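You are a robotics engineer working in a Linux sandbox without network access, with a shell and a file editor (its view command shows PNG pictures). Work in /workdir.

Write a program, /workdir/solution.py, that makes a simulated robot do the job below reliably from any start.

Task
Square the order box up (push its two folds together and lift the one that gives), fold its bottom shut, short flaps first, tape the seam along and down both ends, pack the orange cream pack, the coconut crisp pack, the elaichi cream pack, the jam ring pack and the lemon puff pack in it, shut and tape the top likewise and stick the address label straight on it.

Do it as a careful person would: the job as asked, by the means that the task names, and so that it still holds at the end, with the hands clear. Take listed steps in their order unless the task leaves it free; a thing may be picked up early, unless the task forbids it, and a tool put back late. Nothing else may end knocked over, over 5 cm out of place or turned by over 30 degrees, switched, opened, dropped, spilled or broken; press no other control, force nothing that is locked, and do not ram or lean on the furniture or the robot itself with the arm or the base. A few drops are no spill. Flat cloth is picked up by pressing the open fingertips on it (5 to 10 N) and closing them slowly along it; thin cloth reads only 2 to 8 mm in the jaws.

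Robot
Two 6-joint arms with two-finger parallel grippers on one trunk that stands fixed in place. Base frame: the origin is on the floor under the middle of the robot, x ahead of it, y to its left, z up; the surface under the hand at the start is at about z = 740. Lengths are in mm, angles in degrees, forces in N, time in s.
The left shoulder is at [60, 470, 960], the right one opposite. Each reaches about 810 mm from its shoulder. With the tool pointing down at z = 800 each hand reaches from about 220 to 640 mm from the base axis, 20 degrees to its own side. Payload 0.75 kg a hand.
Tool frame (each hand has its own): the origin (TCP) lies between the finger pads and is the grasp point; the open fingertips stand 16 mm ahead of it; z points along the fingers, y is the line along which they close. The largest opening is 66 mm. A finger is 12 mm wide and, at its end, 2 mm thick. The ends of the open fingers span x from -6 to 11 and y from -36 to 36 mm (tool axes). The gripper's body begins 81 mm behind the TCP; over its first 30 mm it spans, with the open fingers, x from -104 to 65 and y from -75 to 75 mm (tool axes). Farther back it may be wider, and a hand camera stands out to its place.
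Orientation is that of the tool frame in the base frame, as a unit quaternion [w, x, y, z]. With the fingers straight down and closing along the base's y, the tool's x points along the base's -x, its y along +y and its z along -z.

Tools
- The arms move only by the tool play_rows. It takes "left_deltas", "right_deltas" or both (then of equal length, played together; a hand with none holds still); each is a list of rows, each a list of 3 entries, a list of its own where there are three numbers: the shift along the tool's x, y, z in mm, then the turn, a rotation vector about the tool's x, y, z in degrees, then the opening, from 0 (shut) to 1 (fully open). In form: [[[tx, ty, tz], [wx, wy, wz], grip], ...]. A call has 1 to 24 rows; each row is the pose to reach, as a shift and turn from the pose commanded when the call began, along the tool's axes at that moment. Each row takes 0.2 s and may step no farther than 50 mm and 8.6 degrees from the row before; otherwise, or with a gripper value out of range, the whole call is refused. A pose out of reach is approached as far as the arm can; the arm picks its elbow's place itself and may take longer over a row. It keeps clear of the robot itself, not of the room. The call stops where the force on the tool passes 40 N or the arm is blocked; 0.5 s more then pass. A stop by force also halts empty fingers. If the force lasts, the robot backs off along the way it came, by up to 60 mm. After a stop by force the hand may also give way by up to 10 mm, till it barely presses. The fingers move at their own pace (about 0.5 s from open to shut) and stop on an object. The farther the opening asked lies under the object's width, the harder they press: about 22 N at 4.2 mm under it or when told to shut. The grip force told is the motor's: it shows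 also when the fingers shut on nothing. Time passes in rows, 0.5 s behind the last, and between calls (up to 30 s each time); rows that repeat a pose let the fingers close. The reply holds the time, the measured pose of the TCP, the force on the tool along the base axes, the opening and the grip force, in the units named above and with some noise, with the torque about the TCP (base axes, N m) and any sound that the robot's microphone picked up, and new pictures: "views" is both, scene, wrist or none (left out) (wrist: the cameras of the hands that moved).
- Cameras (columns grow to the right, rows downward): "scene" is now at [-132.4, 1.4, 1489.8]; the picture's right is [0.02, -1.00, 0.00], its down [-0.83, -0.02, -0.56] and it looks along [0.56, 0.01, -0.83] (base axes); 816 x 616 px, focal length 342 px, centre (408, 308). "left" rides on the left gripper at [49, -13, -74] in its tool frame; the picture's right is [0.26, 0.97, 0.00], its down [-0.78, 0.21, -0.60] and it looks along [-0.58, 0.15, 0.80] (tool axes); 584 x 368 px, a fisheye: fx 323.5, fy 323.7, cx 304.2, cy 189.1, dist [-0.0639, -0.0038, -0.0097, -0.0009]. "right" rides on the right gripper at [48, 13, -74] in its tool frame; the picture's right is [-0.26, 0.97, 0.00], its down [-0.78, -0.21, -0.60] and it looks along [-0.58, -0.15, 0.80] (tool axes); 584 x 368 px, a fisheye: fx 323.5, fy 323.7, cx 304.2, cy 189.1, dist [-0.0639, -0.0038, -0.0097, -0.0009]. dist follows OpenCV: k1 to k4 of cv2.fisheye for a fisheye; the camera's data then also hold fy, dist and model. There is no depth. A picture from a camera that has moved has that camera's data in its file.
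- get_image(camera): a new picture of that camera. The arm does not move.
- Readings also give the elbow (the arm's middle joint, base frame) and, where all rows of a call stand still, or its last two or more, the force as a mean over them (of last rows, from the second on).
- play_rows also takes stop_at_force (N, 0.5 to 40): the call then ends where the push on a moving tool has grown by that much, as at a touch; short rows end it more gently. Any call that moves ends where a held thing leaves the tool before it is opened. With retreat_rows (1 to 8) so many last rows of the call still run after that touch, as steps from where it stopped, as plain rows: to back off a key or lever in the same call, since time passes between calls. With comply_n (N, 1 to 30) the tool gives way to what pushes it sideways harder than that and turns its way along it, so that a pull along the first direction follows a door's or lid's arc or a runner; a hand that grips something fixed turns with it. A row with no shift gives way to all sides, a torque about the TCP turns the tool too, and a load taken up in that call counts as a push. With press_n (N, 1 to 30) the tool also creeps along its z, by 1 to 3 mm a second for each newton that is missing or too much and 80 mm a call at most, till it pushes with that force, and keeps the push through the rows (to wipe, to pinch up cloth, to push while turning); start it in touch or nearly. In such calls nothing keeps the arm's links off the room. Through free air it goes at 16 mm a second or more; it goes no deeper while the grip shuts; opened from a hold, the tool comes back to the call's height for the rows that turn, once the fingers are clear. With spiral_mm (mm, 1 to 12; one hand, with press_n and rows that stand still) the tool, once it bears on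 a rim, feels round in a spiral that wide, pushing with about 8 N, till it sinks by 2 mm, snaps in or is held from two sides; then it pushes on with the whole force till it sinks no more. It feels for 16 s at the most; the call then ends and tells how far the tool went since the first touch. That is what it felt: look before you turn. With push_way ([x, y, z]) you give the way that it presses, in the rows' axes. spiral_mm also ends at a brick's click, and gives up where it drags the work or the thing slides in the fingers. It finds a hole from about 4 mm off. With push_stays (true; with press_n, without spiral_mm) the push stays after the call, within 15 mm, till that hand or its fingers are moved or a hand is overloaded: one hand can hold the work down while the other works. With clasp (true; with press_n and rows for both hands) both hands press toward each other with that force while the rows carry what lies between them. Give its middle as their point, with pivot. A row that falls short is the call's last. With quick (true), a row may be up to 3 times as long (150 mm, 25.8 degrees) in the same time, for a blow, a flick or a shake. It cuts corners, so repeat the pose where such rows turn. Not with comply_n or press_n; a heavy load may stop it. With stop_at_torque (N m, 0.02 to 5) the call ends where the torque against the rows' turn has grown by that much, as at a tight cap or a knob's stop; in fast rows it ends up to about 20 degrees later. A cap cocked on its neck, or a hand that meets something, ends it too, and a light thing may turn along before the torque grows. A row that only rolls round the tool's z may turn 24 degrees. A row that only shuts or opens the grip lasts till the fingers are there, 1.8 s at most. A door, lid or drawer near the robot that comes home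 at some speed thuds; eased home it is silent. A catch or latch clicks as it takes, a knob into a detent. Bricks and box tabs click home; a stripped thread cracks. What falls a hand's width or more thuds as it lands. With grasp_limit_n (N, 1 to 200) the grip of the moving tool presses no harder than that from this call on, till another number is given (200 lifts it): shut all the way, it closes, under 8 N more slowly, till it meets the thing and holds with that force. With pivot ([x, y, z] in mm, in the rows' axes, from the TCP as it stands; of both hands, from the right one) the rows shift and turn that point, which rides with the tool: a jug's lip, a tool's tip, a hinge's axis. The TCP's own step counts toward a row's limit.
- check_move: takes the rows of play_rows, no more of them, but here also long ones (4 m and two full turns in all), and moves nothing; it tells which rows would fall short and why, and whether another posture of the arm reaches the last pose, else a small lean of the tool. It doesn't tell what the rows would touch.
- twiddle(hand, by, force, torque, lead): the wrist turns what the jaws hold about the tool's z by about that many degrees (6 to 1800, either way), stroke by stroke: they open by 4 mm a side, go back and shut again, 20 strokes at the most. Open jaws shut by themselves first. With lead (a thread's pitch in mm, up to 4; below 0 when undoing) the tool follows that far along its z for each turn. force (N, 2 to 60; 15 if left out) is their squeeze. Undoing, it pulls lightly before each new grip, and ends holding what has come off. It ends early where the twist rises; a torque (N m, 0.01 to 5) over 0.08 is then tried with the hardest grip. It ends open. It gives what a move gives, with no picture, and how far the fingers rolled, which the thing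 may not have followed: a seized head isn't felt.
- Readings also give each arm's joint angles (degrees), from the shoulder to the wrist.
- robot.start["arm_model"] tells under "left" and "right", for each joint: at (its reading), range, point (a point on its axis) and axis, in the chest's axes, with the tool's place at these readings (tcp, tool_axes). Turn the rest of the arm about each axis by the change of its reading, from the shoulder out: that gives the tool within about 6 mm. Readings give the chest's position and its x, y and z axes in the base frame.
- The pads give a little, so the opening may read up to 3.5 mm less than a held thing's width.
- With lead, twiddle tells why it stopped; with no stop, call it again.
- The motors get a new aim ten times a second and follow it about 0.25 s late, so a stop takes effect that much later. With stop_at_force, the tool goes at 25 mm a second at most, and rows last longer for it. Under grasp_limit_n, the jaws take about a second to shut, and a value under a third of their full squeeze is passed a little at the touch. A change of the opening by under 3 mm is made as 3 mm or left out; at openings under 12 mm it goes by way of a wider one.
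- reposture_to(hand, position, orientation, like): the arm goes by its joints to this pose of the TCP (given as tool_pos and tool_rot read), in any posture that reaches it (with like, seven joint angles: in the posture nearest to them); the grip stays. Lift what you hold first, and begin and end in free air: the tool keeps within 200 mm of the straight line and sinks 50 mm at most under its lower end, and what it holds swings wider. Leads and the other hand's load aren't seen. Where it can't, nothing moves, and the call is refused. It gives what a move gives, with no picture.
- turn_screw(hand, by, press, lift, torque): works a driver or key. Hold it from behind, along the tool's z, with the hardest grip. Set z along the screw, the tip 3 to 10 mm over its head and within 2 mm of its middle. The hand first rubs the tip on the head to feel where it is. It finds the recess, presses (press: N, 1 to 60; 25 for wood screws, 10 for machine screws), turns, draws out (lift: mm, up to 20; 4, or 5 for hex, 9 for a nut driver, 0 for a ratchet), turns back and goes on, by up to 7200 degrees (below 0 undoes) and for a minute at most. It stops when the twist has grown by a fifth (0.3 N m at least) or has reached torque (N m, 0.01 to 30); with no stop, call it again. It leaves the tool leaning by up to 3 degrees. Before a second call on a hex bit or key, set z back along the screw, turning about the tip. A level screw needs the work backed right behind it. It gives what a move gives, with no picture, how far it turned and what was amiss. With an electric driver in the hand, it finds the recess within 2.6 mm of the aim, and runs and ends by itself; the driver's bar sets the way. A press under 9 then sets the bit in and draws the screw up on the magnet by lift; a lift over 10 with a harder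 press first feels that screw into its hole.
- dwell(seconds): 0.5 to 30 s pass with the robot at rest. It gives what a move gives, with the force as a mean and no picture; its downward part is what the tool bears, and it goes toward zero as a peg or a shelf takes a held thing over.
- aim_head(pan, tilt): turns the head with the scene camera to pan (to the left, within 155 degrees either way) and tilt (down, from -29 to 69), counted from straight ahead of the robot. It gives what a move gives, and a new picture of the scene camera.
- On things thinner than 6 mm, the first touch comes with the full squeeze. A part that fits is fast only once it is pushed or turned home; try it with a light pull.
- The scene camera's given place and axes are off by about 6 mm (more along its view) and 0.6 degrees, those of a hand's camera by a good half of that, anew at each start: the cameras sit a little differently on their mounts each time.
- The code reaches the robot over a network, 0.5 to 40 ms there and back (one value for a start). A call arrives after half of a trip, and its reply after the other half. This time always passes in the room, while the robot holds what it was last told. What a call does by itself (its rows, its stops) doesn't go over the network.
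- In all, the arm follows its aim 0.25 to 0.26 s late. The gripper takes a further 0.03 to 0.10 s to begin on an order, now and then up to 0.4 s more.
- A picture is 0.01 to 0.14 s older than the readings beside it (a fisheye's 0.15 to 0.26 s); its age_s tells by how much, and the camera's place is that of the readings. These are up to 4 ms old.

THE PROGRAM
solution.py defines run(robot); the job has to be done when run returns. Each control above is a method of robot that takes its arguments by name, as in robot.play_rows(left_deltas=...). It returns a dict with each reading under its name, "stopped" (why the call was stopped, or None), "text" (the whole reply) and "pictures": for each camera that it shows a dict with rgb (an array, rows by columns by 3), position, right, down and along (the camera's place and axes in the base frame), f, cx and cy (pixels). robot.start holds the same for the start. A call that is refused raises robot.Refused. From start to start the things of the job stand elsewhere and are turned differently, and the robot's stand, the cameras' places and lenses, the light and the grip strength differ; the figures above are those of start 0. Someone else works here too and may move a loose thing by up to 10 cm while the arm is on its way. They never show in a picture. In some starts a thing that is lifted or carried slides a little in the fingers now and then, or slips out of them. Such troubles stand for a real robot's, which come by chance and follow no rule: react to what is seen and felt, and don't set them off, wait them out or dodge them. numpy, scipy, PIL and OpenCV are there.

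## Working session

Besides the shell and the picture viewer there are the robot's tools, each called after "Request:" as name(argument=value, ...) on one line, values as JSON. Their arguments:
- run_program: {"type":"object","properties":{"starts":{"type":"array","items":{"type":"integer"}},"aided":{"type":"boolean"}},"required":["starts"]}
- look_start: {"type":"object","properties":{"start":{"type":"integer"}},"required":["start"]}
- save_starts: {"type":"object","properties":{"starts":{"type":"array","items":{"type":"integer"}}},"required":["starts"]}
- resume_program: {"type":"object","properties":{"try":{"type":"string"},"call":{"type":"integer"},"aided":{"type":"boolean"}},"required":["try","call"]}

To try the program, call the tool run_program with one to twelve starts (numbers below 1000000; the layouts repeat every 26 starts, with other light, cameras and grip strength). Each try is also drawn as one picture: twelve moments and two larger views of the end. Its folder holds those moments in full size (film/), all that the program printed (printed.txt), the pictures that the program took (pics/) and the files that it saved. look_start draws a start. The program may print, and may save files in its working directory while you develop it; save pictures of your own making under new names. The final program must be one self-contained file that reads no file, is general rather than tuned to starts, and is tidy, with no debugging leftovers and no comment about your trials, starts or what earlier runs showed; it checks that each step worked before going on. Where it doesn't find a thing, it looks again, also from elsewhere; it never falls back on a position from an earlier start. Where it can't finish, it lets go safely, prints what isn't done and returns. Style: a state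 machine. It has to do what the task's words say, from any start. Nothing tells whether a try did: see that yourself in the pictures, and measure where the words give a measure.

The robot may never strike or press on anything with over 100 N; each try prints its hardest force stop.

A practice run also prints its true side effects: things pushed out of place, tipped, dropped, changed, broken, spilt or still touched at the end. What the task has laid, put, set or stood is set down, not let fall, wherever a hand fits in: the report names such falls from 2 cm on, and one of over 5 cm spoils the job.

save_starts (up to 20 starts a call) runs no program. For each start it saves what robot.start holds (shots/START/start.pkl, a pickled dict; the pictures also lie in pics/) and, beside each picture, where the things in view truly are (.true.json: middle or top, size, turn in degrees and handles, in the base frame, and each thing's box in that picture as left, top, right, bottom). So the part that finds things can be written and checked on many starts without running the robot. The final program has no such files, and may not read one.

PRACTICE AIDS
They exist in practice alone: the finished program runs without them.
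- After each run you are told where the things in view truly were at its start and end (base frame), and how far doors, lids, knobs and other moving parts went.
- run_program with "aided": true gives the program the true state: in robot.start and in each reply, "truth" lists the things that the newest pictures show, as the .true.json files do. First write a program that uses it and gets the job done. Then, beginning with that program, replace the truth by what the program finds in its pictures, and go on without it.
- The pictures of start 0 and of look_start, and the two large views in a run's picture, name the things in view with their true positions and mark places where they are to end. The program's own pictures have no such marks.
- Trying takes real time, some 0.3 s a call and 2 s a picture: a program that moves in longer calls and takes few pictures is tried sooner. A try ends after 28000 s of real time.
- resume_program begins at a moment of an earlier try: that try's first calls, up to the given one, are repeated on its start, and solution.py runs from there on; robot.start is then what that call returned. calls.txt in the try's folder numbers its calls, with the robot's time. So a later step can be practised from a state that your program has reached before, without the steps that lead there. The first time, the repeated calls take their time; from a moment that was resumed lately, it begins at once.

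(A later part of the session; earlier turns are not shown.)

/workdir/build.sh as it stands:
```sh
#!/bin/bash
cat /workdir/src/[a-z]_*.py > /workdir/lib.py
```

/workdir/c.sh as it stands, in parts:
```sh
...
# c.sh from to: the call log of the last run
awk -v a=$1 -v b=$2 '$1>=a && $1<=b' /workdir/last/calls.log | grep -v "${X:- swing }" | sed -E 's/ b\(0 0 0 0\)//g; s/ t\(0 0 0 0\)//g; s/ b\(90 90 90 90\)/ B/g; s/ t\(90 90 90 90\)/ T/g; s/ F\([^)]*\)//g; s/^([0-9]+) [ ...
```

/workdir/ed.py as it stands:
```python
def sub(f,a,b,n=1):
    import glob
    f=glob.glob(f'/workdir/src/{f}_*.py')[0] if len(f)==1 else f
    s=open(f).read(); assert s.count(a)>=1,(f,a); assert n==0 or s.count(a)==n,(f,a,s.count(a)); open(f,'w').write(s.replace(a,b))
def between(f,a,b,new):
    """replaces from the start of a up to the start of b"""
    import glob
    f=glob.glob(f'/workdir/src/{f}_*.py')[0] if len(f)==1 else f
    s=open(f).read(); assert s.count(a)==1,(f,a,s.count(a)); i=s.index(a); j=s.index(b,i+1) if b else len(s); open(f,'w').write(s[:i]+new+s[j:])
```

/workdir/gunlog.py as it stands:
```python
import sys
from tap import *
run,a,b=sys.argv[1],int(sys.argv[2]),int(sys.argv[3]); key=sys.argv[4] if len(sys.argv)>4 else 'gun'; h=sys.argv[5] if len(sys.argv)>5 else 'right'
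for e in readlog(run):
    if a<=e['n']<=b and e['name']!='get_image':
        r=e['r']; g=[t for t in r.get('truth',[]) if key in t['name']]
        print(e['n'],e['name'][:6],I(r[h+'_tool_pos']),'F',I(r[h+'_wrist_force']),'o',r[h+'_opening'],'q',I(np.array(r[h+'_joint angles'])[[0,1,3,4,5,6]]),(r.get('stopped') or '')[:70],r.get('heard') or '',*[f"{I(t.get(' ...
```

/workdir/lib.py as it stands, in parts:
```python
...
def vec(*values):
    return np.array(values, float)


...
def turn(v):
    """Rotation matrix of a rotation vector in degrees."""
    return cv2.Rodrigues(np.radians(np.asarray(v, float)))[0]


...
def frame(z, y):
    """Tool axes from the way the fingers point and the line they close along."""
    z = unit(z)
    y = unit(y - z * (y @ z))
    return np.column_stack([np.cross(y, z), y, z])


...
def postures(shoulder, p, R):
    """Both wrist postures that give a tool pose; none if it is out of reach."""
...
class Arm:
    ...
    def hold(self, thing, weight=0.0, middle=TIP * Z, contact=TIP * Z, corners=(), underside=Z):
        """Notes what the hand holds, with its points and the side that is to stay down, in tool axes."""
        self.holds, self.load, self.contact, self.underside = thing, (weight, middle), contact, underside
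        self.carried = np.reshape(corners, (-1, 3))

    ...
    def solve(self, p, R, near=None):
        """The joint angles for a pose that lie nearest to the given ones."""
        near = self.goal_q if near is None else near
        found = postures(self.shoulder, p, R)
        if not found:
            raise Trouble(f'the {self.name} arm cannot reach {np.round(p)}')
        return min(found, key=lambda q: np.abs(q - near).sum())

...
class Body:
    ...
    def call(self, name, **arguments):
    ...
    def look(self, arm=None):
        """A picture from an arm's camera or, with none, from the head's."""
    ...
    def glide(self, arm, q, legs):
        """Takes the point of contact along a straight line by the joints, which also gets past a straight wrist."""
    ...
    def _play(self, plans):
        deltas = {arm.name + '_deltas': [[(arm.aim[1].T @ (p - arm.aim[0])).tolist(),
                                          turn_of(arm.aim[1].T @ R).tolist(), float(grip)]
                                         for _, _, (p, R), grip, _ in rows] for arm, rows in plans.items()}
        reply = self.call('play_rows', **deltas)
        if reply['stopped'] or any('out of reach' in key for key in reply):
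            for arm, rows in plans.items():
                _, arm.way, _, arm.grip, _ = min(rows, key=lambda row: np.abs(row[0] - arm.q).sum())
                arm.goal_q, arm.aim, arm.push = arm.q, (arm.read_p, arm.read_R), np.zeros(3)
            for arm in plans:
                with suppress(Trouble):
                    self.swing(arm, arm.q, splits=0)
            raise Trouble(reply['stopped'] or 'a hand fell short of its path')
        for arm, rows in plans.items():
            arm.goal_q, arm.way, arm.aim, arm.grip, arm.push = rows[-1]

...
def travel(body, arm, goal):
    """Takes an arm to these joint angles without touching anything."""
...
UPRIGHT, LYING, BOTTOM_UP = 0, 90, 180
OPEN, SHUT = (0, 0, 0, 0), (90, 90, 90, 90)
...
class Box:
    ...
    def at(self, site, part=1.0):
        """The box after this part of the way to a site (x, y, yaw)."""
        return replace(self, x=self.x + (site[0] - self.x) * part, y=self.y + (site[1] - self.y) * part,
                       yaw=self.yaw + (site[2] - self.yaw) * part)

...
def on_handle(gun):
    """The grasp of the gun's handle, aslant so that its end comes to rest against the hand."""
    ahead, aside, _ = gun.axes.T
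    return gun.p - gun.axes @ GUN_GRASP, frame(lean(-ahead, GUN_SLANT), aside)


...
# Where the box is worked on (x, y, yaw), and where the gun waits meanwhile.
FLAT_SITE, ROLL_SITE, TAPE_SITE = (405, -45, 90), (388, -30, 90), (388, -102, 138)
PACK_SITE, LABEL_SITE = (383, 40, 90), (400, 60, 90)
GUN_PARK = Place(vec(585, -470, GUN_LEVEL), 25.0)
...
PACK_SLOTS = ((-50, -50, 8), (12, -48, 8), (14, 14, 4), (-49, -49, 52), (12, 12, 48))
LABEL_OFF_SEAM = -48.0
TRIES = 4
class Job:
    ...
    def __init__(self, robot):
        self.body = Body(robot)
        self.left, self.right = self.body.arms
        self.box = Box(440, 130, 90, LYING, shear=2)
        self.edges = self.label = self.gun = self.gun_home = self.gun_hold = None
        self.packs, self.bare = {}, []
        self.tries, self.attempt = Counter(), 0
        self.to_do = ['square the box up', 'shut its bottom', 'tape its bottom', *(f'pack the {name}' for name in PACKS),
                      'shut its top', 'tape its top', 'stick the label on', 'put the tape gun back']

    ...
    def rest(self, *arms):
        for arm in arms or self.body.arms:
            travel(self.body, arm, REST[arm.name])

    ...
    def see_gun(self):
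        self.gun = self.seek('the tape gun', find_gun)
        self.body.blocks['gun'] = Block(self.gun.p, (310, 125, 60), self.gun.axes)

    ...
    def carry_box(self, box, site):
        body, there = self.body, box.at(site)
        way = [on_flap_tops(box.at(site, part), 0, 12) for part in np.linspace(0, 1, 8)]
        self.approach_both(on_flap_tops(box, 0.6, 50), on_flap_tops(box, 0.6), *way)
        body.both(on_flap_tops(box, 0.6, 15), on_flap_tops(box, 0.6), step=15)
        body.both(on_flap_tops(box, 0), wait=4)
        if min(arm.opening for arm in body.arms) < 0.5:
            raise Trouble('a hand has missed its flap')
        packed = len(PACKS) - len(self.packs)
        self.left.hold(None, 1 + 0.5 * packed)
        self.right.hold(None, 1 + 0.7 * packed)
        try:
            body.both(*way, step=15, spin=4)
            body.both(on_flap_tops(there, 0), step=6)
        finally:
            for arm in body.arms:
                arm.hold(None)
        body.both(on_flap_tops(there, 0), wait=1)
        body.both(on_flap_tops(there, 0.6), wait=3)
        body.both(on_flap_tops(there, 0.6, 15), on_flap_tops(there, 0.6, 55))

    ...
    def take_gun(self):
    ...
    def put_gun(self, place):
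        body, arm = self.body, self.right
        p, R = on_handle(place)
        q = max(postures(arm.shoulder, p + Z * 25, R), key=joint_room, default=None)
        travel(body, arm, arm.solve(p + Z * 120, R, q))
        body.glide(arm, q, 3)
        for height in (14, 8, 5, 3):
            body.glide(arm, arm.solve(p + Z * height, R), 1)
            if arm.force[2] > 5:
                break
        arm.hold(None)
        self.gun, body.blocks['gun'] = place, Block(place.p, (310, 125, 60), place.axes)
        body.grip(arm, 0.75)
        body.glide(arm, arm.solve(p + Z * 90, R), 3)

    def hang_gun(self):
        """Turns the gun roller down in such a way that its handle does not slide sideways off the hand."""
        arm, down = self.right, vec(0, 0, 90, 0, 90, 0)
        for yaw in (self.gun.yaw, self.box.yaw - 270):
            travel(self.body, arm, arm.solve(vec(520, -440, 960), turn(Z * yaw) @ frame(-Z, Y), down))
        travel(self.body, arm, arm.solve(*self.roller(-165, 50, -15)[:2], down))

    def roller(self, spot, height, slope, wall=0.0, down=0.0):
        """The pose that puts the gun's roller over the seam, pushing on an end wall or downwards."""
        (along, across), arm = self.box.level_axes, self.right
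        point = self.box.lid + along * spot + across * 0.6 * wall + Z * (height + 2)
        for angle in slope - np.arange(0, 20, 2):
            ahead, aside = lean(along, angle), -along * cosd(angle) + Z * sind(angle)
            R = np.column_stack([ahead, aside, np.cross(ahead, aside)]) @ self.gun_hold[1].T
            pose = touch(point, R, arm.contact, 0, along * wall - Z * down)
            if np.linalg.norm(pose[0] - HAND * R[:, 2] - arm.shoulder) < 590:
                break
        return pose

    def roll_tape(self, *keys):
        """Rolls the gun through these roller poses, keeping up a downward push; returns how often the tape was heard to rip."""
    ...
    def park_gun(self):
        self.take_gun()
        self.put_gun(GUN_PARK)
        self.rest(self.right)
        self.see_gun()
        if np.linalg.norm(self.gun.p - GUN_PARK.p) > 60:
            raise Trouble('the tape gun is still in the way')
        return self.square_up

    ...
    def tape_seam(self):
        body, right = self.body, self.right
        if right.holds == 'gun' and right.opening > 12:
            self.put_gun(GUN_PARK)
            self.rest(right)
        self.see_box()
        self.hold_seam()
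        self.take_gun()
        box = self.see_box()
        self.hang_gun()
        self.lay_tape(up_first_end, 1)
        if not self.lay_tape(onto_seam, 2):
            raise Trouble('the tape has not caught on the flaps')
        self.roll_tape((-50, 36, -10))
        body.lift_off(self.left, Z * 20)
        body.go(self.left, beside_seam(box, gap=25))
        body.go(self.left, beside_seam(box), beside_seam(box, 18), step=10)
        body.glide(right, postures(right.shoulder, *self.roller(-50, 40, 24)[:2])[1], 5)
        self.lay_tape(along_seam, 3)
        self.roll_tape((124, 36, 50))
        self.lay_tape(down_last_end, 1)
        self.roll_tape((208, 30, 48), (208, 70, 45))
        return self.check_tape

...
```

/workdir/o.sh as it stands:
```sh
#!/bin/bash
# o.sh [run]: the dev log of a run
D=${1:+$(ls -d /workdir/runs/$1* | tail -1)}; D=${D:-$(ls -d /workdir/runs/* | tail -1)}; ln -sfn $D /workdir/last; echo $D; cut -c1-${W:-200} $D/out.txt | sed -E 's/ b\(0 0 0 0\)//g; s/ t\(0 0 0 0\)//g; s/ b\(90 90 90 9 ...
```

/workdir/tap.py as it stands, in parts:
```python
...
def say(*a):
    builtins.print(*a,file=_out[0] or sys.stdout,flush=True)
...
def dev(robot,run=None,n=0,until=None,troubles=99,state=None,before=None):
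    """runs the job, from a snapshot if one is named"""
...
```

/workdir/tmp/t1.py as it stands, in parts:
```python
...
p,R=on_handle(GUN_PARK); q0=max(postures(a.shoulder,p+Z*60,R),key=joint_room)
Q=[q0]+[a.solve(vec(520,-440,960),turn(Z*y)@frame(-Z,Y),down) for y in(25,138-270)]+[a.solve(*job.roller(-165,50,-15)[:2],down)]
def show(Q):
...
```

```bash
cd /workdir && python - < tmp/t1.py
```

```text
(-12 26 108 42 27 -71) (4 22 79 0 79 -21) (9 0 -100) (15 -9 -98) (28 -13 -95) (43 -10 -90) (57 0 -82) 9.0
(4 22 79 0 79 -21) (4 22 79 0 79 136) (57 0 -82) (57 0 -82) (57 0 -82) (57 0 -82) (57 0 -82) 8.4
(4 22 79 0 79 136) (9 16 64 45 64 142) (57 0 -82) (75 4 -66) (89 10 -45) (96 17 -23) (97 26 0) 8.8
old
(-12 26 108 42 27 -71) (9 16 64 45 64 142) (9 0 -100) (14 -48 -86) (53 -69 -49) (92 -38 -12) (97 26 0) 8.8
back
(94 31 38 125 -81 22) (-12 19 106 32 34 -60) (84 -54 0) (25 -96 6) (-41 -85 -34) (-48 -28 -83) (9 0 -100) 8.5
home -25
(47 19 122 -48 40 110) (-12 19 106 32 34 -60) (9 0 -100) (29 11 -95) (40 2 -92) (31 -8 -95) (9 0 -100) 8.5
home 0
(39 12 134 -63 21 96) (-12 19 106 32 34 -60) (9 0 -100) (19 11 -98) (29 9 -95) (27 1 -96) (9 0 -100) 8.5
home 25
(26 11 137 -8 3 9) (-12 19 106 32 34 -60) (9 0 -100) (13 5 -99) (16 5 -99) (15 2 -99) (9 0 -100) 8.5
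window: first-end wrist distance / last-end distance, torque
126  | 483 621 7.6 11.1 | 468 621 7.1 11.0 | 498 621 8.0 11.2 | 481 603 7.5 10.8 | 485 639 7.7 99.0
132  | 509 589 8.2 11.0 | 494 590 7.8 11.0 | 525 589 8.7 11.1 | 508 589 8.2 10.9 | 512 607 8.4 10.9
138  | 537 577 8.9 10.5 | 520 580 8.5 10.6 | 553 574 9.4 10.5 | 535 558 8.8 10.1 | 539 589 9.0 11.0
144  | 564 538 9.6 9.7 | 547 543 9.1 9.8 | 581 535 10.1 9.7 | 562 520 9.5 9.3 | 567 557 9.7 10.2
150  | 628 499 10.2 8.9 | 574 504 9.8 9.0 | 646 495 10.7 8.9 | 588 481 10.2 8.5 | 629 517 10.3 9.4
```

```bash
cd /workdir && python - <<'E'
from ed import *
sub('h',"(388, -102, 138)","(380, -110, 136)")
sub('h',"LABEL_OFF_SEAM = -48.0","LABEL_OFF_SEAM = -46.0")
E
./build.sh; cat > solution.py <<'E'
import sys; sys.path.insert(0,"/workdir")
from tap import *
import os
def run(robot):
    S=int(os.getcwd().split('start')[-1]); old=S in(2,54)
    job=dev(robot,troubles=1,until='square_up'); body,a=job.body,job.right
    job.box=replace(job.box,roll=BOTTOM_UP,shear=90,bottom=SHUT).at((393,-103,144))
    try:
      for lim in (22,19,17,15,13):
        body.call('play_rows',right_deltas=[[[0,0,0],[0,0,0],a.grip]],grasp_limit_n=lim)
        job.take_gun(); say('limit',lim,body.robot.n,old)
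        if old: travel(body,a,a.solve(*job.roller(-165,50,-15)[:2],vec(0,0,90,0,90,0)))
        else: job.hang_gun()
        say('hung',body.robot.n); body.look()
        job.roll_tape((-50,50,-10)); body.glide(a,postures(a.shoulder,*job.roller(-50,40,24)[:2])[1],5); job.roll_tape((124,36,50),(208,70,45))
        say('end',body.robot.n); body.look()
        job.put_gun(GUN_PARK); job.rest(a); job.see_gun()
    except Trouble as e: say('TROUBLE',body.robot.n,e)
    body.look()
E
```

```text
(no output)
```

Request:
run_program(starts=[2,28], aided=true)

```text
start 2: the program ran to its end; ended at 164 s after 156 calls; force stops 0; side effects: none; picture: runs/083_start2/film.png
truly, at the start (base frame, mm): order box middle [467.0, 104.0, 742.0], turned -82.0 degrees; orange cream pack middle [367.0, 371.0, 766.0], turned -84.0 degrees; order box inside top [420.0, 97.0, 833.0], turned -82.0 degrees; coconut crisp pack middle [431.0, 382.0, 766.0], turned -87.0 degrees; elaichi cream pack middle [495.0, 381.0, 766.0], turned -83.0 degrees; jam ring pack middle [558.0, 393.0, 766.0], turned -86.0 degrees; lemon puff pack middle [622.0, 392.0, 766.0], turned -84.0 degrees; address label middle [700.0, -188.0, 815.0], turned -91.0 degrees; order box back bottom flap middle [394.0, -88.0, 752.0], turned to 0.0 degrees (shut 90.0, open 0.0); order box front bottom flap middle [369.0, 90.0, 742.0], turned to 0.0 degrees (shut 90.0, open 0.0); order box left bottom flap middle [367.0, 130.0, 749.0], turned to 0.0 degrees (shut 90.0, open 0.0); order box back wall middle [492.0, -74.0, 752.0], turned to 178.0 degrees (shut 90.0, open 0.0); order box left wall middle [461.0, 143.0, 749.0], turned to 2.0 degrees (shut 90.0, open 0.0); order tray middle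 [495.0, 384.0, 746.0], turned -85.0 degrees; order box back top flap middle [590.0, -60.0, 752.0], turned to 0.0 degrees (shut 90.0, open 0.0); order box front top flap middle [564.0, 118.0, 742.0], turned to 0.0 degrees (shut 90.0, open 0.0)
truly, at the end (base frame, mm): order box middle [467.0, 104.0, 742.0], turned -82.0 degrees; orange cream pack middle [367.0, 371.0, 766.0], turned -84.0 degrees; order box inside top [420.0, 97.0, 833.0], turned -82.0 degrees; coconut crisp pack middle [431.0, 382.0, 766.0], turned -87.0 degrees; elaichi cream pack middle [495.0, 381.0, 766.0], turned -83.0 degrees; jam ring pack middle [558.0, 393.0, 766.0], turned -86.0 degrees; lemon puff pack middle [622.0, 392.0, 766.0], turned -84.0 degrees; address label middle [700.0, -188.0, 815.0], turned -91.0 degrees; red tape gun middle [541.0, -556.0, 769.0], turned -58.0 degrees; label feeder middle [726.0, -189.0, 777.0], turned -91.0 degrees; order box right wall middle [498.0, -114.0, 745.0], turned to 2.0 degrees (shut 90.0, open 0.0); order box right bottom flap middle [404.0, -128.0, 745.0], turned to -0.0 degrees (shut 90.0, open 0.0); order box right top flap middle [592.0, -100.0, 745.0], turned to -0.0 degrees (shut 90.0, open 0.0)
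truly, parts that move: order box back bottom flap turns from 90 (shut) to 0 (open) degrees: 0 at the start, 0 to 0 on the way, 0 at the end; order box front bottom flap turns from 90 (shut) to 0 (open) degrees: 0 at the start, 0 to 0 on the way, 0 at the end; order box left bottom flap turns from 90 (shut) to 0 (open) degrees: 0 at the start, 0 to 0 on the way, 0 at the end; order box back wall turns from 90 (shut) to 0 (open) degrees: 178 at the start, 178 to 178 on the way, 178 at the end; order box left wall turns from 90 (shut) to 0 (open) degrees: 2 at the start, 2 to 2 on the way, 2 at the end; order box back top flap turns from 90 (shut) to 0 (open) degrees: 0 at the start, 0 to 0 on the way, 0 at the end; order box front top flap turns from 90 (shut) to 0 (open) degrees: 0 at the start, 0 to 0 on the way, 0 at the end; order box left top flap turns from 90 (shut) to 0 (open) degrees: 0 at the start, 0 to 0 on the way, 0 at the end

start 28: the program ran to its end; ended at 383 s after 334 calls; force stops 0; side effects: none; picture: runs/083_start28/film.png
truly, at the start (base frame, mm): order box middle [467.0, 104.0, 742.0], turned -82.0 degrees; orange cream pack middle [367.0, 371.0, 766.0], turned -84.0 degrees; order box inside top [420.0, 97.0, 833.0], turned -82.0 degrees; coconut crisp pack middle [431.0, 382.0, 766.0], turned -87.0 degrees; elaichi cream pack middle [495.0, 381.0, 766.0], turned -83.0 degrees; jam ring pack middle [558.0, 392.0, 766.0], turned -86.0 degrees; lemon puff pack middle [623.0, 392.0, 766.0], turned -84.0 degrees; address label middle [700.0, -189.0, 815.0], turned -91.0 degrees; order box back bottom flap middle [394.0, -89.0, 752.0], turned to 0.0 degrees (shut 90.0, open 0.0); order box front bottom flap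 middle [369.0, 90.0, 742.0], turned to 0.0 degrees (shut 90.0, open 0.0); order box left bottom flap middle [367.0, 130.0, 749.0], turned to 0.0 degrees (shut 90.0, open 0.0); order box back wall middle [492.0, -74.0, 752.0], turned to 178.0 degrees (shut 90.0, open 0.0); order box left wall middle [461.0, 143.0, 749.0], turned to 2.0 degrees (shut 90.0, open 0.0); order box back top flap middle [590.0, -60.0, 752.0], turned to 0.0 degrees (shut 90.0, open 0.0); order box front top flap middle [564.0, 118.0, 742.0], turned to 0.0 degrees (shut 90.0, open 0.0); order box left top flap middle [555.0, 157.0, 749.0], turned to 0.0 degrees (shut 90.0, open 0.0)
truly, at the end (base frame, mm): order box middle [467.0, 104.0, 742.0], turned -82.0 degrees; orange cream pack middle [367.0, 371.0, 766.0], turned -84.0 degrees; order box inside top [420.0, 97.0, 833.0], turned -82.0 degrees; coconut crisp pack middle [431.0, 382.0, 766.0], turned -87.0 degrees; elaichi cream pack middle [495.0, 381.0, 766.0], turned -83.0 degrees; jam ring pack middle [558.0, 392.0, 766.0], turned -86.0 degrees; lemon puff pack middle [623.0, 392.0, 766.0], turned -84.0 degrees; address label middle [700.0, -189.0, 815.0], turned -91.0 degrees; red tape gun middle [775.0, -538.0, 769.0], turned 0.0 degrees; label feeder middle [726.0, -189.0, 777.0], turned -91.0 degrees; order box right wall middle [498.0, -114.0, 745.0], turned to 2.0 degrees (shut 90.0, open 0.0)
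truly, parts that move: order box back bottom flap turns from 90 (shut) to 0 (open) degrees: 0 at the start, 0 to 0 on the way, 0 at the end; order box front bottom flap turns from 90 (shut) to 0 (open) degrees: 0 at the start, 0 to 0 on the way, 0 at the end; order box left bottom flap turns from 90 (shut) to 0 (open) degrees: 0 at the start, 0 to 0 on the way, 0 at the end; order box back wall turns from 90 (shut) to 0 (open) degrees: 178 at the start, 178 to 178 on the way, 178 at the end; order box left wall turns from 90 (shut) to 0 (open) degrees: 2 at the start, 2 to 2 on the way, 2 at the end; order box back top flap turns from 90 (shut) to 0 (open) degrees: 0 at the start, 0 to 0 on the way, 0 at the end; order box front top flap turns from 90 (shut) to 0 (open) degrees: 0 at the start, 0 to 0 on the way, 0 at the end; order box left top flap turns from 90 (shut) to 0 (open) degrees: 0 at the start, 0 to 0 on the way, 0 at the end
```

```bash
cd /workdir && for s in 2 28; do grep -E "limit|hung|^end|TROUBLE|see_gun|Error" runs/083_start$s/out.txt | cut -c1-120 | tr '\n' ';'; echo; done; python inhand.py 083_start2 083_start28; python gunlog.py 083_start2 146 156
```

```text
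    63 see_gun (454 -341 768) -1.2 T(454 -343 769) yaw-1.0 tilt0;    75 see_gun (453 -341 768) -1.0 T(454 -343 769) yaw-1.0 tilt0;    108 see_gun (580 -464 768) 25.5 T?;    113 see_gun (580 -464 768) 25.5 T?;limit 22 127 True;hung 132;end 143;TROUBLE 151 the right arm was stopped on its way;
    63 see_gun (454 -341 768) -1.8 T(454 -343 769) yaw-1.0 tilt0;    75 see_gun (454 -341 768) -1.8 T(454 -343 769) yaw-1.0 tilt0;    108 see_gun (584 -466 768) 23.8 T?;    113 see_gun (584 -466 768) 23.0 T?;limit 22 127 False;hung 133;end 144;    167 see_gun (583 -466 768) 23.0 T?;    170 see_gun (583 -466 768) 23.0 T?;limit 19 184 False;hung 190;end 201;    224 see_gun (585 -467 768) 22.0 T?;    227 see_gun (585 -466 768) 21.5 T?;limit 17 241 False;hung 247;end 258;    281 see_gun (584 -465 768) 20.0 T?;    284 see_gun (584 -465 768) 20.0 T?;limit 15 298 False;hung 304;end 315;TROUBLE 323 the right arm was stopped on its way;
083_start2
 88(-52 20 17)s30y1t0 89(-52 20 20)s33y0t4
125(-55 18 17)s30y-0t0 126(-54 18 21)s34y-1t4 129(-48 21 22)s34y-1t61 131(-47 16 23)s35y-1t90 146(-48 12 23)s34y-5t92 149(-54 15 24)s34y-6t40 F21.5
083_start28
 88(-53 18 18)s30y-1t0 89(-52 18 21)s34y-1t4
125(-53 19 16)s30y1t0 126(-52 18 20)s34y0t4 131(-47 20 19)s34y0t34 133(-46 17 22)s34y1t92 149(-48 19 23)s34y-2t59 152(-53 17 21)s34y-1t5 158(-54 18 20)s32y-1t2
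182(-54 19 17)s30y1t0 183(-53 18 20)s34y0t4 187(-49 21 18)s34y0t33 190(-46 17 22)s33y0t92 207(-52 19 22)s33y-2t40
239(-53 19 17)s30y1t0 240(-53 19 20)s34y-0t4 245(-48 21 18)s33y0t34 247(-45 16 22)s34y-0t92 261(-47 13 22)s34y-4t92 264(-52 17 22)s34y-4t40 273(-54 16 19)s32y-3t3
296(-52 18 17)s30y-0t0 297(-51 19 21)s34y-0t4 302(-45 20 19)s34y-0t35 304(-45 16 23)s35y-0t93 310(-46 16 20)s32y-1t110 315(-48 13 23)s34y-2t91 318(-46 12 23)s34y-5t92 321(-52 14 22)s33y-7t40 F15.6
146 repost (429 2 1255) F (2 5 -3) o 22.0 q (64 14 73 90 -40 -1)   (464 -21 1274) y-30 t92
147 repost (520 -90 1263) F (3 4 -3) o 22.2 q (46 9 81 76 -22 -15)   (548 -100 1303) y-28 t79
148 repost (571 -198 1236) F (4 2 -4) o 22.2 q (29 4 89 64 -3 -32)   (596 -186 1284) y-12 t59
149 repost (581 -324 1179) F (5 0 -4) o 22.2 q (12 -1 97 48 15 -45)   (609 -289 1219) y15 t40
150 repost (537 -457 1109) F (4 -1 -4) o 21.8 q (-6 -7 105 34 33 -59)   (570 -408 1125) y31 t26
151 repost (550 -504 911) F (0 0 -1) o 0.0 q (-11 16 106 34 33 -58) stopped (right hand): the held thing left the tool; the commanded pose thud (543 -555 770) y-53 t1
152 dwell (550 -504 911) F (0 0 -2) o 0.0 q (-11 16 106 34 33 -58)   (541 -556 769) y-58 t0
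```

```bash
cd /workdir && python - <<'E'
from ed import *
between('h',"    def hang_gun(","    def roller(",'''    def turn_gun(self, hanging):
        """Turns the gun roller down, or back level, without its weight twisting it sideways in the jaws."""
        arm = self.right
        stations = [(vec(530, -450, 925), turn(Z * yaw) @ frame(-Z, Y)) for yaw in (GUN_PARK.yaw, self.box.yaw - 270)]
        for p, R in (stations + [self.roller(-165, 50, -15)[:2]])[::1 if hanging else -1]:
            travel(self.body, arm, arm.solve(p, R, vec(0, 0, 90, 0, 90, 0)))
        self.gun_hangs = hanging

''')
sub('h',"self.hang_gun()","self.turn_gun(hanging=True)")
sub('h',"""        p, R = on_handle(place)
        q = max(postures(arm.shoulder, p + Z * 25, R), key=joint_room, default=None)
        travel(body, arm, arm.solve(p + Z * 120, R, q))
        body.glide(arm, q, 3)
""","""        if self.gun_hangs:
            self.turn_gun(hanging=False)
        p, R = on_handle(place)
        q = max(postures(arm.shoulder, p + Z * 25, R), key=joint_room, default=None)
        travel(body, arm, arm.solve(p + Z * 85, R, q))
        body.glide(arm, q, 2)
""")
sub('h',"        self.packs, self.bare = {}, []\n","        self.packs, self.bare, self.gun_hangs = {}, [], False\n")
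sub('h',"        arm.hold(None)\n        self.see_gun()\n","        arm.hold(None)\n        self.gun_hangs = False\n        self.see_gun()\n")
E
./build.sh; sed -i 's/print(.back.); show(\[qe,a.solve(p+Z\*120,R,q0)\])/print("back"); show([qe,Q[-1]])/; s/vec(520,-440,960)/vec(530,-450,925)/' tmp/t1.py; python - < tmp/t1.py | head -7; sed -i 's/old=S in(2,54)/old=False/; s/job.hang_gun()/job.turn_gun(True)/; s/(22,19,17,15,13)/(22,19,16,14,12)/' solution.py
```

```text
(-12 26 108 42 27 -71) (2 25 81 0 74 -23) (9 0 -100) (16 -8 -98) (29 -12 -95) (44 -9 -90) (57 0 -82) 9.2
(2 25 81 0 74 -23) (2 25 81 0 74 134) (57 0 -82) (57 0 -82) (57 0 -82) (57 0 -82) (57 0 -82) 8.7
(2 25 81 0 74 134) (8 12 71 45 62 141) (57 0 -82) (75 3 -66) (89 9 -46) (96 17 -23) (97 26 0) 8.4
old
(-12 26 108 42 27 -71) (8 12 71 45 62 141) (9 0 -100) (14 -48 -86) (53 -69 -50) (92 -38 -12) (97 26 0) 8.4
back
(94 31 38 126 -82 24) (8 12 71 45 62 141) (86 -52 0) (78 -23 58) (63 -16 76) (82 -9 57) (97 26 0) 8.4
```

Request:
run_program(starts=[2], aided=true)

```text
start 2: the program ran to its end; ended at 354 s after 314 calls; force stops 0; side effects: none; picture: runs/084_start2/film.png
truly, at the start (base frame, mm): order box middle [467.0, 104.0, 742.0], turned -82.0 degrees; orange cream pack middle [367.0, 371.0, 766.0], turned -84.0 degrees; order box inside top [420.0, 97.0, 833.0], turned -82.0 degrees; coconut crisp pack middle [431.0, 382.0, 766.0], turned -87.0 degrees; elaichi cream pack middle [495.0, 381.0, 766.0], turned -83.0 degrees; jam ring pack middle [558.0, 393.0, 766.0], turned -86.0 degrees; lemon puff pack middle [622.0, 392.0, 766.0], turned -84.0 degrees; address label middle [700.0, -188.0, 815.0], turned -91.0 degrees; order box back bottom flap middle [394.0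, -88.0, 752.0], turned to 0.0 degrees (shut 90.0, open 0.0); order box front bottom flap middle [369.0, 90.0, 742.0], turned to 0.0 degrees (shut 90.0, open 0.0); order box left bottom flap middle [367.0, 130.0, 749.0], turned to 0.0 degrees (shut 90.0, open 0.0); order box back wall middle [492.0, -74.0, 752.0], turned to 178.0 degrees (shut 90.0, open 0.0); order box left wall middle [461.0, 143.0, 749.0], turned to 2.0 degrees (shut 90.0, open 0.0); order tray middle [495.0, 384.0, 746.0], turned -85.0 degrees; order box back top flap middle [590.0, -60.0, 752.0], turned to 0.0 degrees (shut 90.0, open 0.0); order box front top flap middle [564.0, 118.0, 742.0], turned to 0.0 degrees (shut 90.0, open 0.0)
truly, at the end (base frame, mm): order box middle [467.0, 104.0, 742.0], turned -82.0 degrees; orange cream pack middle [367.0, 371.0, 766.0], turned -84.0 degrees; order box inside top [420.0, 97.0, 833.0], turned -82.0 degrees; coconut crisp pack middle [431.0, 382.0, 766.0], turned -87.0 degrees; elaichi cream pack middle [495.0, 381.0, 766.0], turned -83.0 degrees; jam ring pack middle [558.0, 393.0, 766.0], turned -86.0 degrees; lemon puff pack middle [622.0, 392.0, 766.0], turned -84.0 degrees; address label middle [700.0, -188.0, 815.0], turned -91.0 degrees; red tape gun middle [491.0, -461.0, 769.0], turned -71.0 degrees; label feeder middle [726.0, -189.0, 777.0], turned -91.0 degrees; order box back wall middle [492.0, -74.0, 752.0], turned to 178.0 degrees (shut 90.0, open 0.0); order box back bottom flap middle [394.0, -88.0, 752.0], turned to 0.0 degrees (shut 90.0, open 0.0); order box back top flap middle [590.0, -60.0, 752.0], turned to 0.0 degrees (shut 90.0, open 0.0)
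truly, parts that move: order box back bottom flap turns from 90 (shut) to 0 (open) degrees: 0 at the start, 0 to 0 on the way, 0 at the end; order box front bottom flap turns from 90 (shut) to 0 (open) degrees: 0 at the start, 0 to 0 on the way, 0 at the end; order box left bottom flap turns from 90 (shut) to 0 (open) degrees: 0 at the start, 0 to 0 on the way, 0 at the end; order box back wall turns from 90 (shut) to 0 (open) degrees: 178 at the start, 178 to 178 on the way, 178 at the end; order box left wall turns from 90 (shut) to 0 (open) degrees: 2 at the start, 2 to 2 on the way, 2 at the end; order box back top flap turns from 90 (shut) to 0 (open) degrees: 0 at the start, 0 to 0 on the way, 0 at the end; order box front top flap turns from 90 (shut) to 0 (open) degrees: 0 at the start, 0 to 0 on the way, 0 at the end; order box left top flap turns from 90 (shut) to 0 (open) degrees: 0 at the start, 0 to 0 on the way, 0 at the end
```

```bash
cd /workdir && grep -E "limit|hung|^end|TROUBLE|Error" runs/084_start2/out.txt | cut -c1-120 | tr '\n' ';'; echo; python inhand.py 084_start2; python gunlog.py 084_start2 305 314; python gunlog.py 084_start2 143 156 | cut -c1-120
```

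```text
limit 22 127 False;hung 133;end 144;limit 19 185 False;hung 191;end 202;limit 16 246 False;hung 252;end 263;limit 14 307 False;TROUBLE 311 the right arm was stopped on its way;
084_start2
 89(-54 19 18)s30y0t0 90(-53 19 21)s34y-0t4 100(-55 18 19)s32y-1t2
125(-55 18 17)s30y-1t0 126(-38 18 42)s33y-2t2 127(-30 18 51)s39y-1t9 128(-27 18 51)s43y-0t24 129(-21 19 54)s50y-0t49 131(-15 20 54)s50y-1t50 133(-20 16 60)s47y-0t105 137(-31 16 55)s36y-0t107 138(-33 15 53)s32y0t111 143(-35 15 50)s30y-0t90 149(-41 14 45)s21y-1t111 152(-24 17 56)s42y-1t41 153(-22 20 58)s47y-0t46 156(-30 17 58)s45y-1t27 158(-37 18 55)s37y-0t6 159(-41 18 50)s31y-1t0
183(-56 18 18)s30y-1t0 184(-54 18 21)s34y-1t4 188(-50 21 19)s34y-0t34 190(-45 18 20)s35y-1t34 195(-48 16 24)s34y-1t106 196(-50 15 21)s31y-1t109 199(-47 14 23)s34y-2t91 206(-51 10 12)s22y-3t110 207(-53 12 9)s18y-3t111 209(-47 15 24)s34y-1t92 210(-46 18 20)s34y-1t33 212(-51 21 20)s34y-1t33 219(-54 17 22)s34y-1t4 221(-55 18 20)s31y-1t2
244(-55 18 18)s30y-1t0 245(-53 19 22)s35y0t5 250(-46 21 20)s35y-0t35 252(-45 16 24)s35y-0t93 257(-50 15 16)s26y-1t105 260(-47 14 25)s35y-3t92 266(-51 7 19)s31y-7t108 267(-53 7 10)s20y-6t109 270(-50 15 22)s32y-0t90 271(-48 18 18)s33y0t32 273(-54 21 18)s32y0t33 278(-55 20 23)s35y1t6 282(-55 20 21)s32y1t4
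305(-54 17 17)s30y-1t0 306(-53 18 21)s35y-1t5 F13.5
305 play_r (548 -513 760) F (-3 1 3) o 21.8 q (-12 35 108 59 19 -86)   (588 -466 769) y24 t0
306 repost (545 -510 788) F (3 0 -7) o 22.0 q (-12 31 109 50 23 -77)   (585 -463 792) y25 t5
307 repost (544 -511 819) F (0 0 -6) o 21.8 q (-12 26 109 44 25 -70)   (584 -464 822) y25 t6
308 repost (549 -453 870) F (1 1 -7) o 21.8 q (-5 26 94 23 49 -45)   (583 -407 864) y33 t16
309 repost (533 -448 927) F (0 0 -6) o 21.8 q (2 25 81 2 73 -21)   (569 -412 905) y24 t34
310 repost (532 -449 927) F (3 1 -5) o 21.8 q (2 25 81 2 74 29)   (583 -453 905) y-26 t35
311 repost (532 -447 931) F (1 1 0) o 4.0 q (2 24 81 2 73 78) stopped (right hand): the held thing left the tool; the commanded pose  (491 -461 769) y-71 t0
312 dwell (532 -447 931) F (0 0 0) o 0.0 q (2 24 81 2 73 78)   (491 -461 769) y-71 t0
143 play_r (200 46 1124) F (0 -3 -4) o 21.8 q (93 15 82 111 -66 37)   (251 43 1103) y-38 t90
144 play_r (140 89 1164) F (1 -5 -6) o 21.8 q (99 25 57 119 -76 27)   (190 86 1138) y-39 t89
145 dwell (140 90 1164) F (1 -4 -7) o 21.8 q (99 25 57 119 -76 27)   (190 86 1138) y-39 t89
147 repost (473 -74 1164) F (2 6 -3) o 21.8 q (61 20 73 104 -63 71)   (514 -87 1131) y-35 t108
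148 repost (497 -43 1221) F (3 5 -4) o 22.0 q (54 14 77 97 -30 76)   (544 -32 1188) y4 t115
149 repost (473 -34 1264) F (2 3 -4) o 21.8 q (45 8 80 91 4 79)   (513 -5 1225) y22 t111
150 repost (410 -56 1276) F (4 3 -3) o 21.8 q (37 2 84 85 38 83)   (441 -14 1232) y36 t108
151 repost (605 -250 1178) F (-5 -1 -6) o 21.8 q (8 24 54 50 66 140)   (613 -235 1110) y-177 t78
152 repost (529 -447 914) F (4 1 -2) o 21.8 q (2 26 81 2 74 130)   (524 -480 856) y-128 t41
153 repost (532 -448 925) F (1 1 -6) o 21.8 q (2 25 81 2 73 79)   (554 -467 865) y-76 t46
154 repost (533 -448 928) F (3 0 -5) o 21.8 q (2 25 81 2 73 29)   (561 -442 867) y-26 t47
155 repost (533 -448 928) F (2 0 -5) o 21.8 q (2 25 81 2 73 -21)   (547 -424 867) y24 t48
156 repost (547 -459 885) F (4 -1 -3) o 21.8 q (-5 24 94 21 51 -44)   (571 -416 836) y33 t27
```

```bash
cd /workdir && ./o.sh 082_start7 >/dev/null; grep -E "roll_tape|see_gun_in|!!|see_box" last/out.txt | awk '($1+0>=280 && $1+0<=470) || $1=="!!"' | sed -E 's/ b\([^)]*\)//g; s/ t\([^)]*\)//g; s/ lag\([^)]*\)//g; s/ F\([^)]*\)//g; s/ +/ /g' | cut -c1-150; grep -E "roll_tape" last/calls.log | awk '$1>=288 && $1<=350' | sed -E 's/^([0-9]+) [^ ]* /\1 /; s/ F\([^)]*\)//g; s/R\([^)]*\) lag/lag/; s/ +/ /g; s/.heard.: //' | cut -c1-140
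```

```text
 283 see_box [402.8 -93.1 yaw144.8 r180 s90] c0.17 T[403.1 -95.9 yaw145.4 r180 s92]
 289 roll_tape (-172, 34, -15) rips 0 R(616 -231 1154) push(0 -1 1) o22 TR(-164 -7 35) box(403 -96 146)
 291 see_gun_in_hand (616 -235 1095) slant33.5 (-49 17 27) (-171 -9 33) TR(-164 -7 34) box(403 -96 146)
 299 roll_tape (-152, 34, -10) rips 4 R(586 -217 1163) push(0 1 0) o22 TR(-170 -6 29) box(399 -98 145)
 300 roll_tape (-118, 30, -10) rips 0 R(557 -197 1154) push(1 0 2) o22 TR(-135 -6 21) box(399 -98 145)
 302 see_gun_in_hand (559 -206 1097) slant32.0 (-49 17 26) (-118 7 27) TR(-133 -4 21) box(400 -98 145)
 312 roll_tape (-50, 36, -10) rips 2 R(497 -158 1173) push(1 1 -2) o22 TR(-68 -12 37) box(396 -99 145)
 313 roll_tape (-50, 36, -10) rips 0 R(497 -158 1174) push(2 1 -2) o22 TR(-68 -12 37) box(396 -99 145)
 322 roll_tape (-55, 30, 24) rips 0 R(408 -92 1162) push(-2 -2 4) o22 TR(-59 -4 29) box(398 -97 145)
 324 see_gun_in_hand (432 -123 1116) slant31.0 (-53 17 20) (-49 10 27) TR(-59 -3 28) box(398 -97 145)
 336 roll_tape (124, 34, 50) rips 6 SNAP R(200 62 1123) push(0 -1 3) o22 TR(123 -15 29) box(398 -97 145)
 337 roll_tape (124, 36, 50) rips 0 R(200 61 1125) push(0 -1 3) o22 TR(123 -15 31) box(398 -97 145)
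 338 roll_tape (172, 24, 60) rips 0 R(142 103 1091) push(-1 -2 2) o22 TR(170 -18 23) box(398 -97 145)
 344 roll_tape (180, 0, 58) rips 0 SNAP R(136 105 1070) push(1 1 2) o22 TR(200 -10 -21) box(398 -96 145)
 345 roll_tape (172, 24, 60) rips 0 R(140 104 1088) push(0 0 3) o22 TR(190 -11 2) box(398 -96 145)
 351 roll_tape (180, 0, 58) rips 2 R(138 104 1070) push(1 1 2) o22 TR(200 -5 -23) box(398 -96 145)
 353 roll_tape (208, 70, 45) rips 0 SNAP R(141 102 1170) push(0 0 3) o22 TR(236 -6 50) box(398 -96 145)
 377 see_box [397.1 -94.5 yaw144.8 r180 s90] c0.16 T[398.1 -95.8 yaw145.6 r180 s90]
 !! 390 Tape is missing: onto seam, along seam, down last end
 392 see_box [397.3 -94.5 yaw144.8 r180 s90] c0.16 T[398.1 -95.8 yaw145.6 r180 s90]
 414 see_box [398.2 -94.0 yaw144.9 r180 s90] c0.12 T[398.2 -96.1 yaw145.3 r180 s92]
 419 roll_tape (-172, 34, -15) rips 0 R(611 -233 1154) push(0 -1 1) o22 TR(-164 -5 32) box(398 -96 145)
 421 see_gun_in_hand (609 -238 1096) slant32.5 (-50 17 25) (-170 -4 33) TR(-162 -4 34) box(398 -96 145)
 422 roll_tape (-118, 30, -10) rips 0 R(554 -197 1154) push(0 0 2) o22 TR(-115 2 26) box(398 -96 145)
 424 see_gun_in_hand (556 -206 1096) slant32.5 (-50 17 25) (-120 2 26) TR(-113 3 26) box(398 -96 145)
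 431 roll_tape (-50, 36, -10) rips 3 R(495 -159 1172) push(3 3 -3) o22 TR(-42 6 46) box(398 -96 145)
 432 roll_tape (-50, 36, -10) rips 0 R(495 -159 1173) push(3 3 -3) o22 TR(-42 6 46) box(398 -96 145)
 441 roll_tape (-55, 30, 24) rips 0 R(405 -91 1160) push(-2 -2 4) o22 TR(-41 6 25) box(398 -96 145)
 443 see_gun_in_hand (430 -120 1114) slant33.2 (-52 17 23) (-50 2 25) TR(-40 6 24) box(398 -96 145)
 455 roll_tape (124, 34, 50) rips 5 R(194 60 1124) push(0 -1 3) o22 TR(133 3 29) box(398 -96 145)
 456 roll_tape (124, 36, 50) rips 0 R(194 60 1126) push(0 0 3) o22 TR(132 5 31) box(398 -96 145)
 457 roll_tape (172, 24, 60) rips 0 R(137 102 1093) push(-1 -2 1) o22 TR(177 0 25) box(398 -96 145)
 463 roll_tape (180, 0, 58) rips 2 R(132 103 1070) push(0 0 2) o22 TR(197 6 -12) box(398 -96 145)
 465 roll_tape (208, 70, 45) rips 0 SNAP R(137 100 1170) push(0 0 3) o22 TR(227 5 61) box(398 -96 145)
 !! 984 The box is packed, taped and labelled.
289 lag(-1 1 -3) push(0 -1 1) o22 TR(-164 -7 35) box(403 -96 146)
292 lag(0 0 -2) push(0 -1 1) o22 TR(-166 1 36) box(403 -96 146)
293 lag(-1 1 -4) push(-1 -1 2) o22 TR(-164 0 -42) box(402 -96 145)
294 lag(0 -2 -2) push(-2 2 0) o22 TR(-142 1 -40) box(402 -97 146)
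295 lag(-4 5 0) push(-7 3 1) o23 {'rip'} TR(-142 -1 -51) box(400 -97 145)
296 lag(-6 4 -2) push(-6 3 2) o23 {'rip'} TR(-141 -2 -33) box(400 -98 145)
297 lag(-6 6 -1) push(-6 2 2) o23 {'rip'} TR(-141 -3 -2) box(399 -98 145)
298 lag(0 -2 -3) push(1 0 1) o22 {'rip'} TR(-170 -5 -2) box(399 -98 145)
299 lag(1 -2 0) push(0 1 0) o22 TR(-170 -6 29) box(399 -98 145)
300 lag(-1 -2 -5) push(1 0 2) o22 TR(-135 -6 21) box(399 -98 145)
303 lag(-2 1 -3) push(0 0 1) o22 TR(-132 -10 22) box(400 -98 145)
304 lag(0 0 -1) push(0 0 0) o22 TR(-132 -11 11) box(400 -98 145)
305 lag(3 -11 -13) push(-2 -1 -1) o22 TR(-142 -5 -5) box(400 -98 145)
306 lag(2 -12 -14) push(-1 0 -1) o22 TR(-140 -3 -10) box(400 -99 145)
307 lag(2 -12 -13) push(-1 0 -1) o22 TR(-140 -3 -15) box(400 -99 145)
308 lag(2 -12 -11) push(0 1 -3) o22 TR(-143 -3 -19) box(400 -99 145)
309 lag(23 -38 -25) push(-4 3 1) o22 {'rip'} TR(-141 6 -30) box(400 -99 145)
310 lag(40 -52 -25) push(-8 3 3) o23 TR(-142 5 -31) box(398 -99 145)
311 lag(36 -35 -2) push(-5 4 -1) o24 {'rip'} TR(-136 -4 7) box(396 -99 145)
312 lag(-1 0 7) push(1 1 -2) o22 TR(-68 -12 37) box(396 -99 145)
313 lag(-1 0 7) push(2 1 -2) o22 TR(-68 -12 37) box(396 -99 145)
322 lag(-5 3 -4) push(-2 -2 4) o22 TR(-59 -4 29) box(398 -97 145)
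325 lag(-3 5 0) push(-2 -3 2) o22 TR(-58 -16 33) box(398 -97 145)
326 lag(-5 3 -5) push(-1 -2 3) o22 TR(-59 -11 14) box(398 -97 145)
327 lag(-1 3 -4) push(-4 -5 -4) o22 {'snap, rip'} TR(-62 -14 12) box(398 -97 145)
328 lag(-1 4 0) push(-3 -4 -6) o22 TR(-59 -13 11) box(398 -97 145)
329 lag(9 -14 -3) push(-1 2 -7) o22 TR(-44 -11 11) box(398 -97 145)
330 lag(10 -11 -1) push(0 1 -9) o22 TR(-43 -13 11) box(398 -97 145)
331 lag(7 -5 0) push(-4 -3 -5) o22 {'rip, rip'} TR(5 -18 12) box(398 -97 145)
332 lag(3 -3 -4) push(-1 0 -6) o22 {'rip, rip'} TR(69 -15 10) box(398 -97 145)
333 lag(3 0 -1) push(-1 -1 -8) o22 TR(68 -18 11) box(398 -97 145)
334 lag(4 -2 -3) push(-2 0 -6) o22 {'rip'} TR(105 -18 12) box(398 -97 145)
335 lag(-2 3 -6) push(-1 -2 2) o22 TR(119 -18 13) box(398 -97 145)
336 lag(-7 2 -9) push(0 -1 3) o22 TR(123 -15 29) box(398 -97 145)
337 lag(-7 2 -9) push(0 -1 3) o22 TR(123 -15 31) box(398 -97 145)
338 lag(-2 2 -5) push(-1 -2 2) o22 TR(170 -18 23) box(398 -97 145)
339 lag(-2 2 -5) push(-1 -2 2) o22 TR(170 -17 23) box(398 -97 145)
340 lag(-2 0 -8) push(-1 -1 2) o22 TR(164 -17 -21) box(398 -97 145)
341 lag(4 -1 1) push(5 -6 0) o22 TR(150 -18 -26) box(398 -96 145)
342 lag(7 -3 1) push(4 -5 0) o22 TR(150 -20 -54) box(398 -96 145)
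343 lag(-7 2 -9) push(0 0 3) o22 {'snap'} TR(196 -10 -63) box(398 -96 145)
344 lag(-7 1 -8) push(1 1 2) o22 TR(200 -10 -21) box(398 -96 145)
345 lag(-6 2 -9) push(0 0 3) o22 TR(190 -11 2) box(398 -96 145)
346 lag(-6 3 -9) push(0 0 2) o22 TR(190 -11 2) box(398 -96 145)
347 lag(-1 0 -5) push(-1 -1 2) o22 TR(178 -13 -37) box(398 -96 145)
348 lag(8 -5 0) push(6 -6 1) o22 {'rip'} TR(150 -17 -36) box(398 -96 145)
349 lag(9 -5 4) push(5 -6 0) o22 {'rip'} TR(151 -15 -56) box(398 -96 145)
350 lag(-5 1 -8) push(0 -1 3) o22 TR(198 -7 -64) box(398 -96 145)
```

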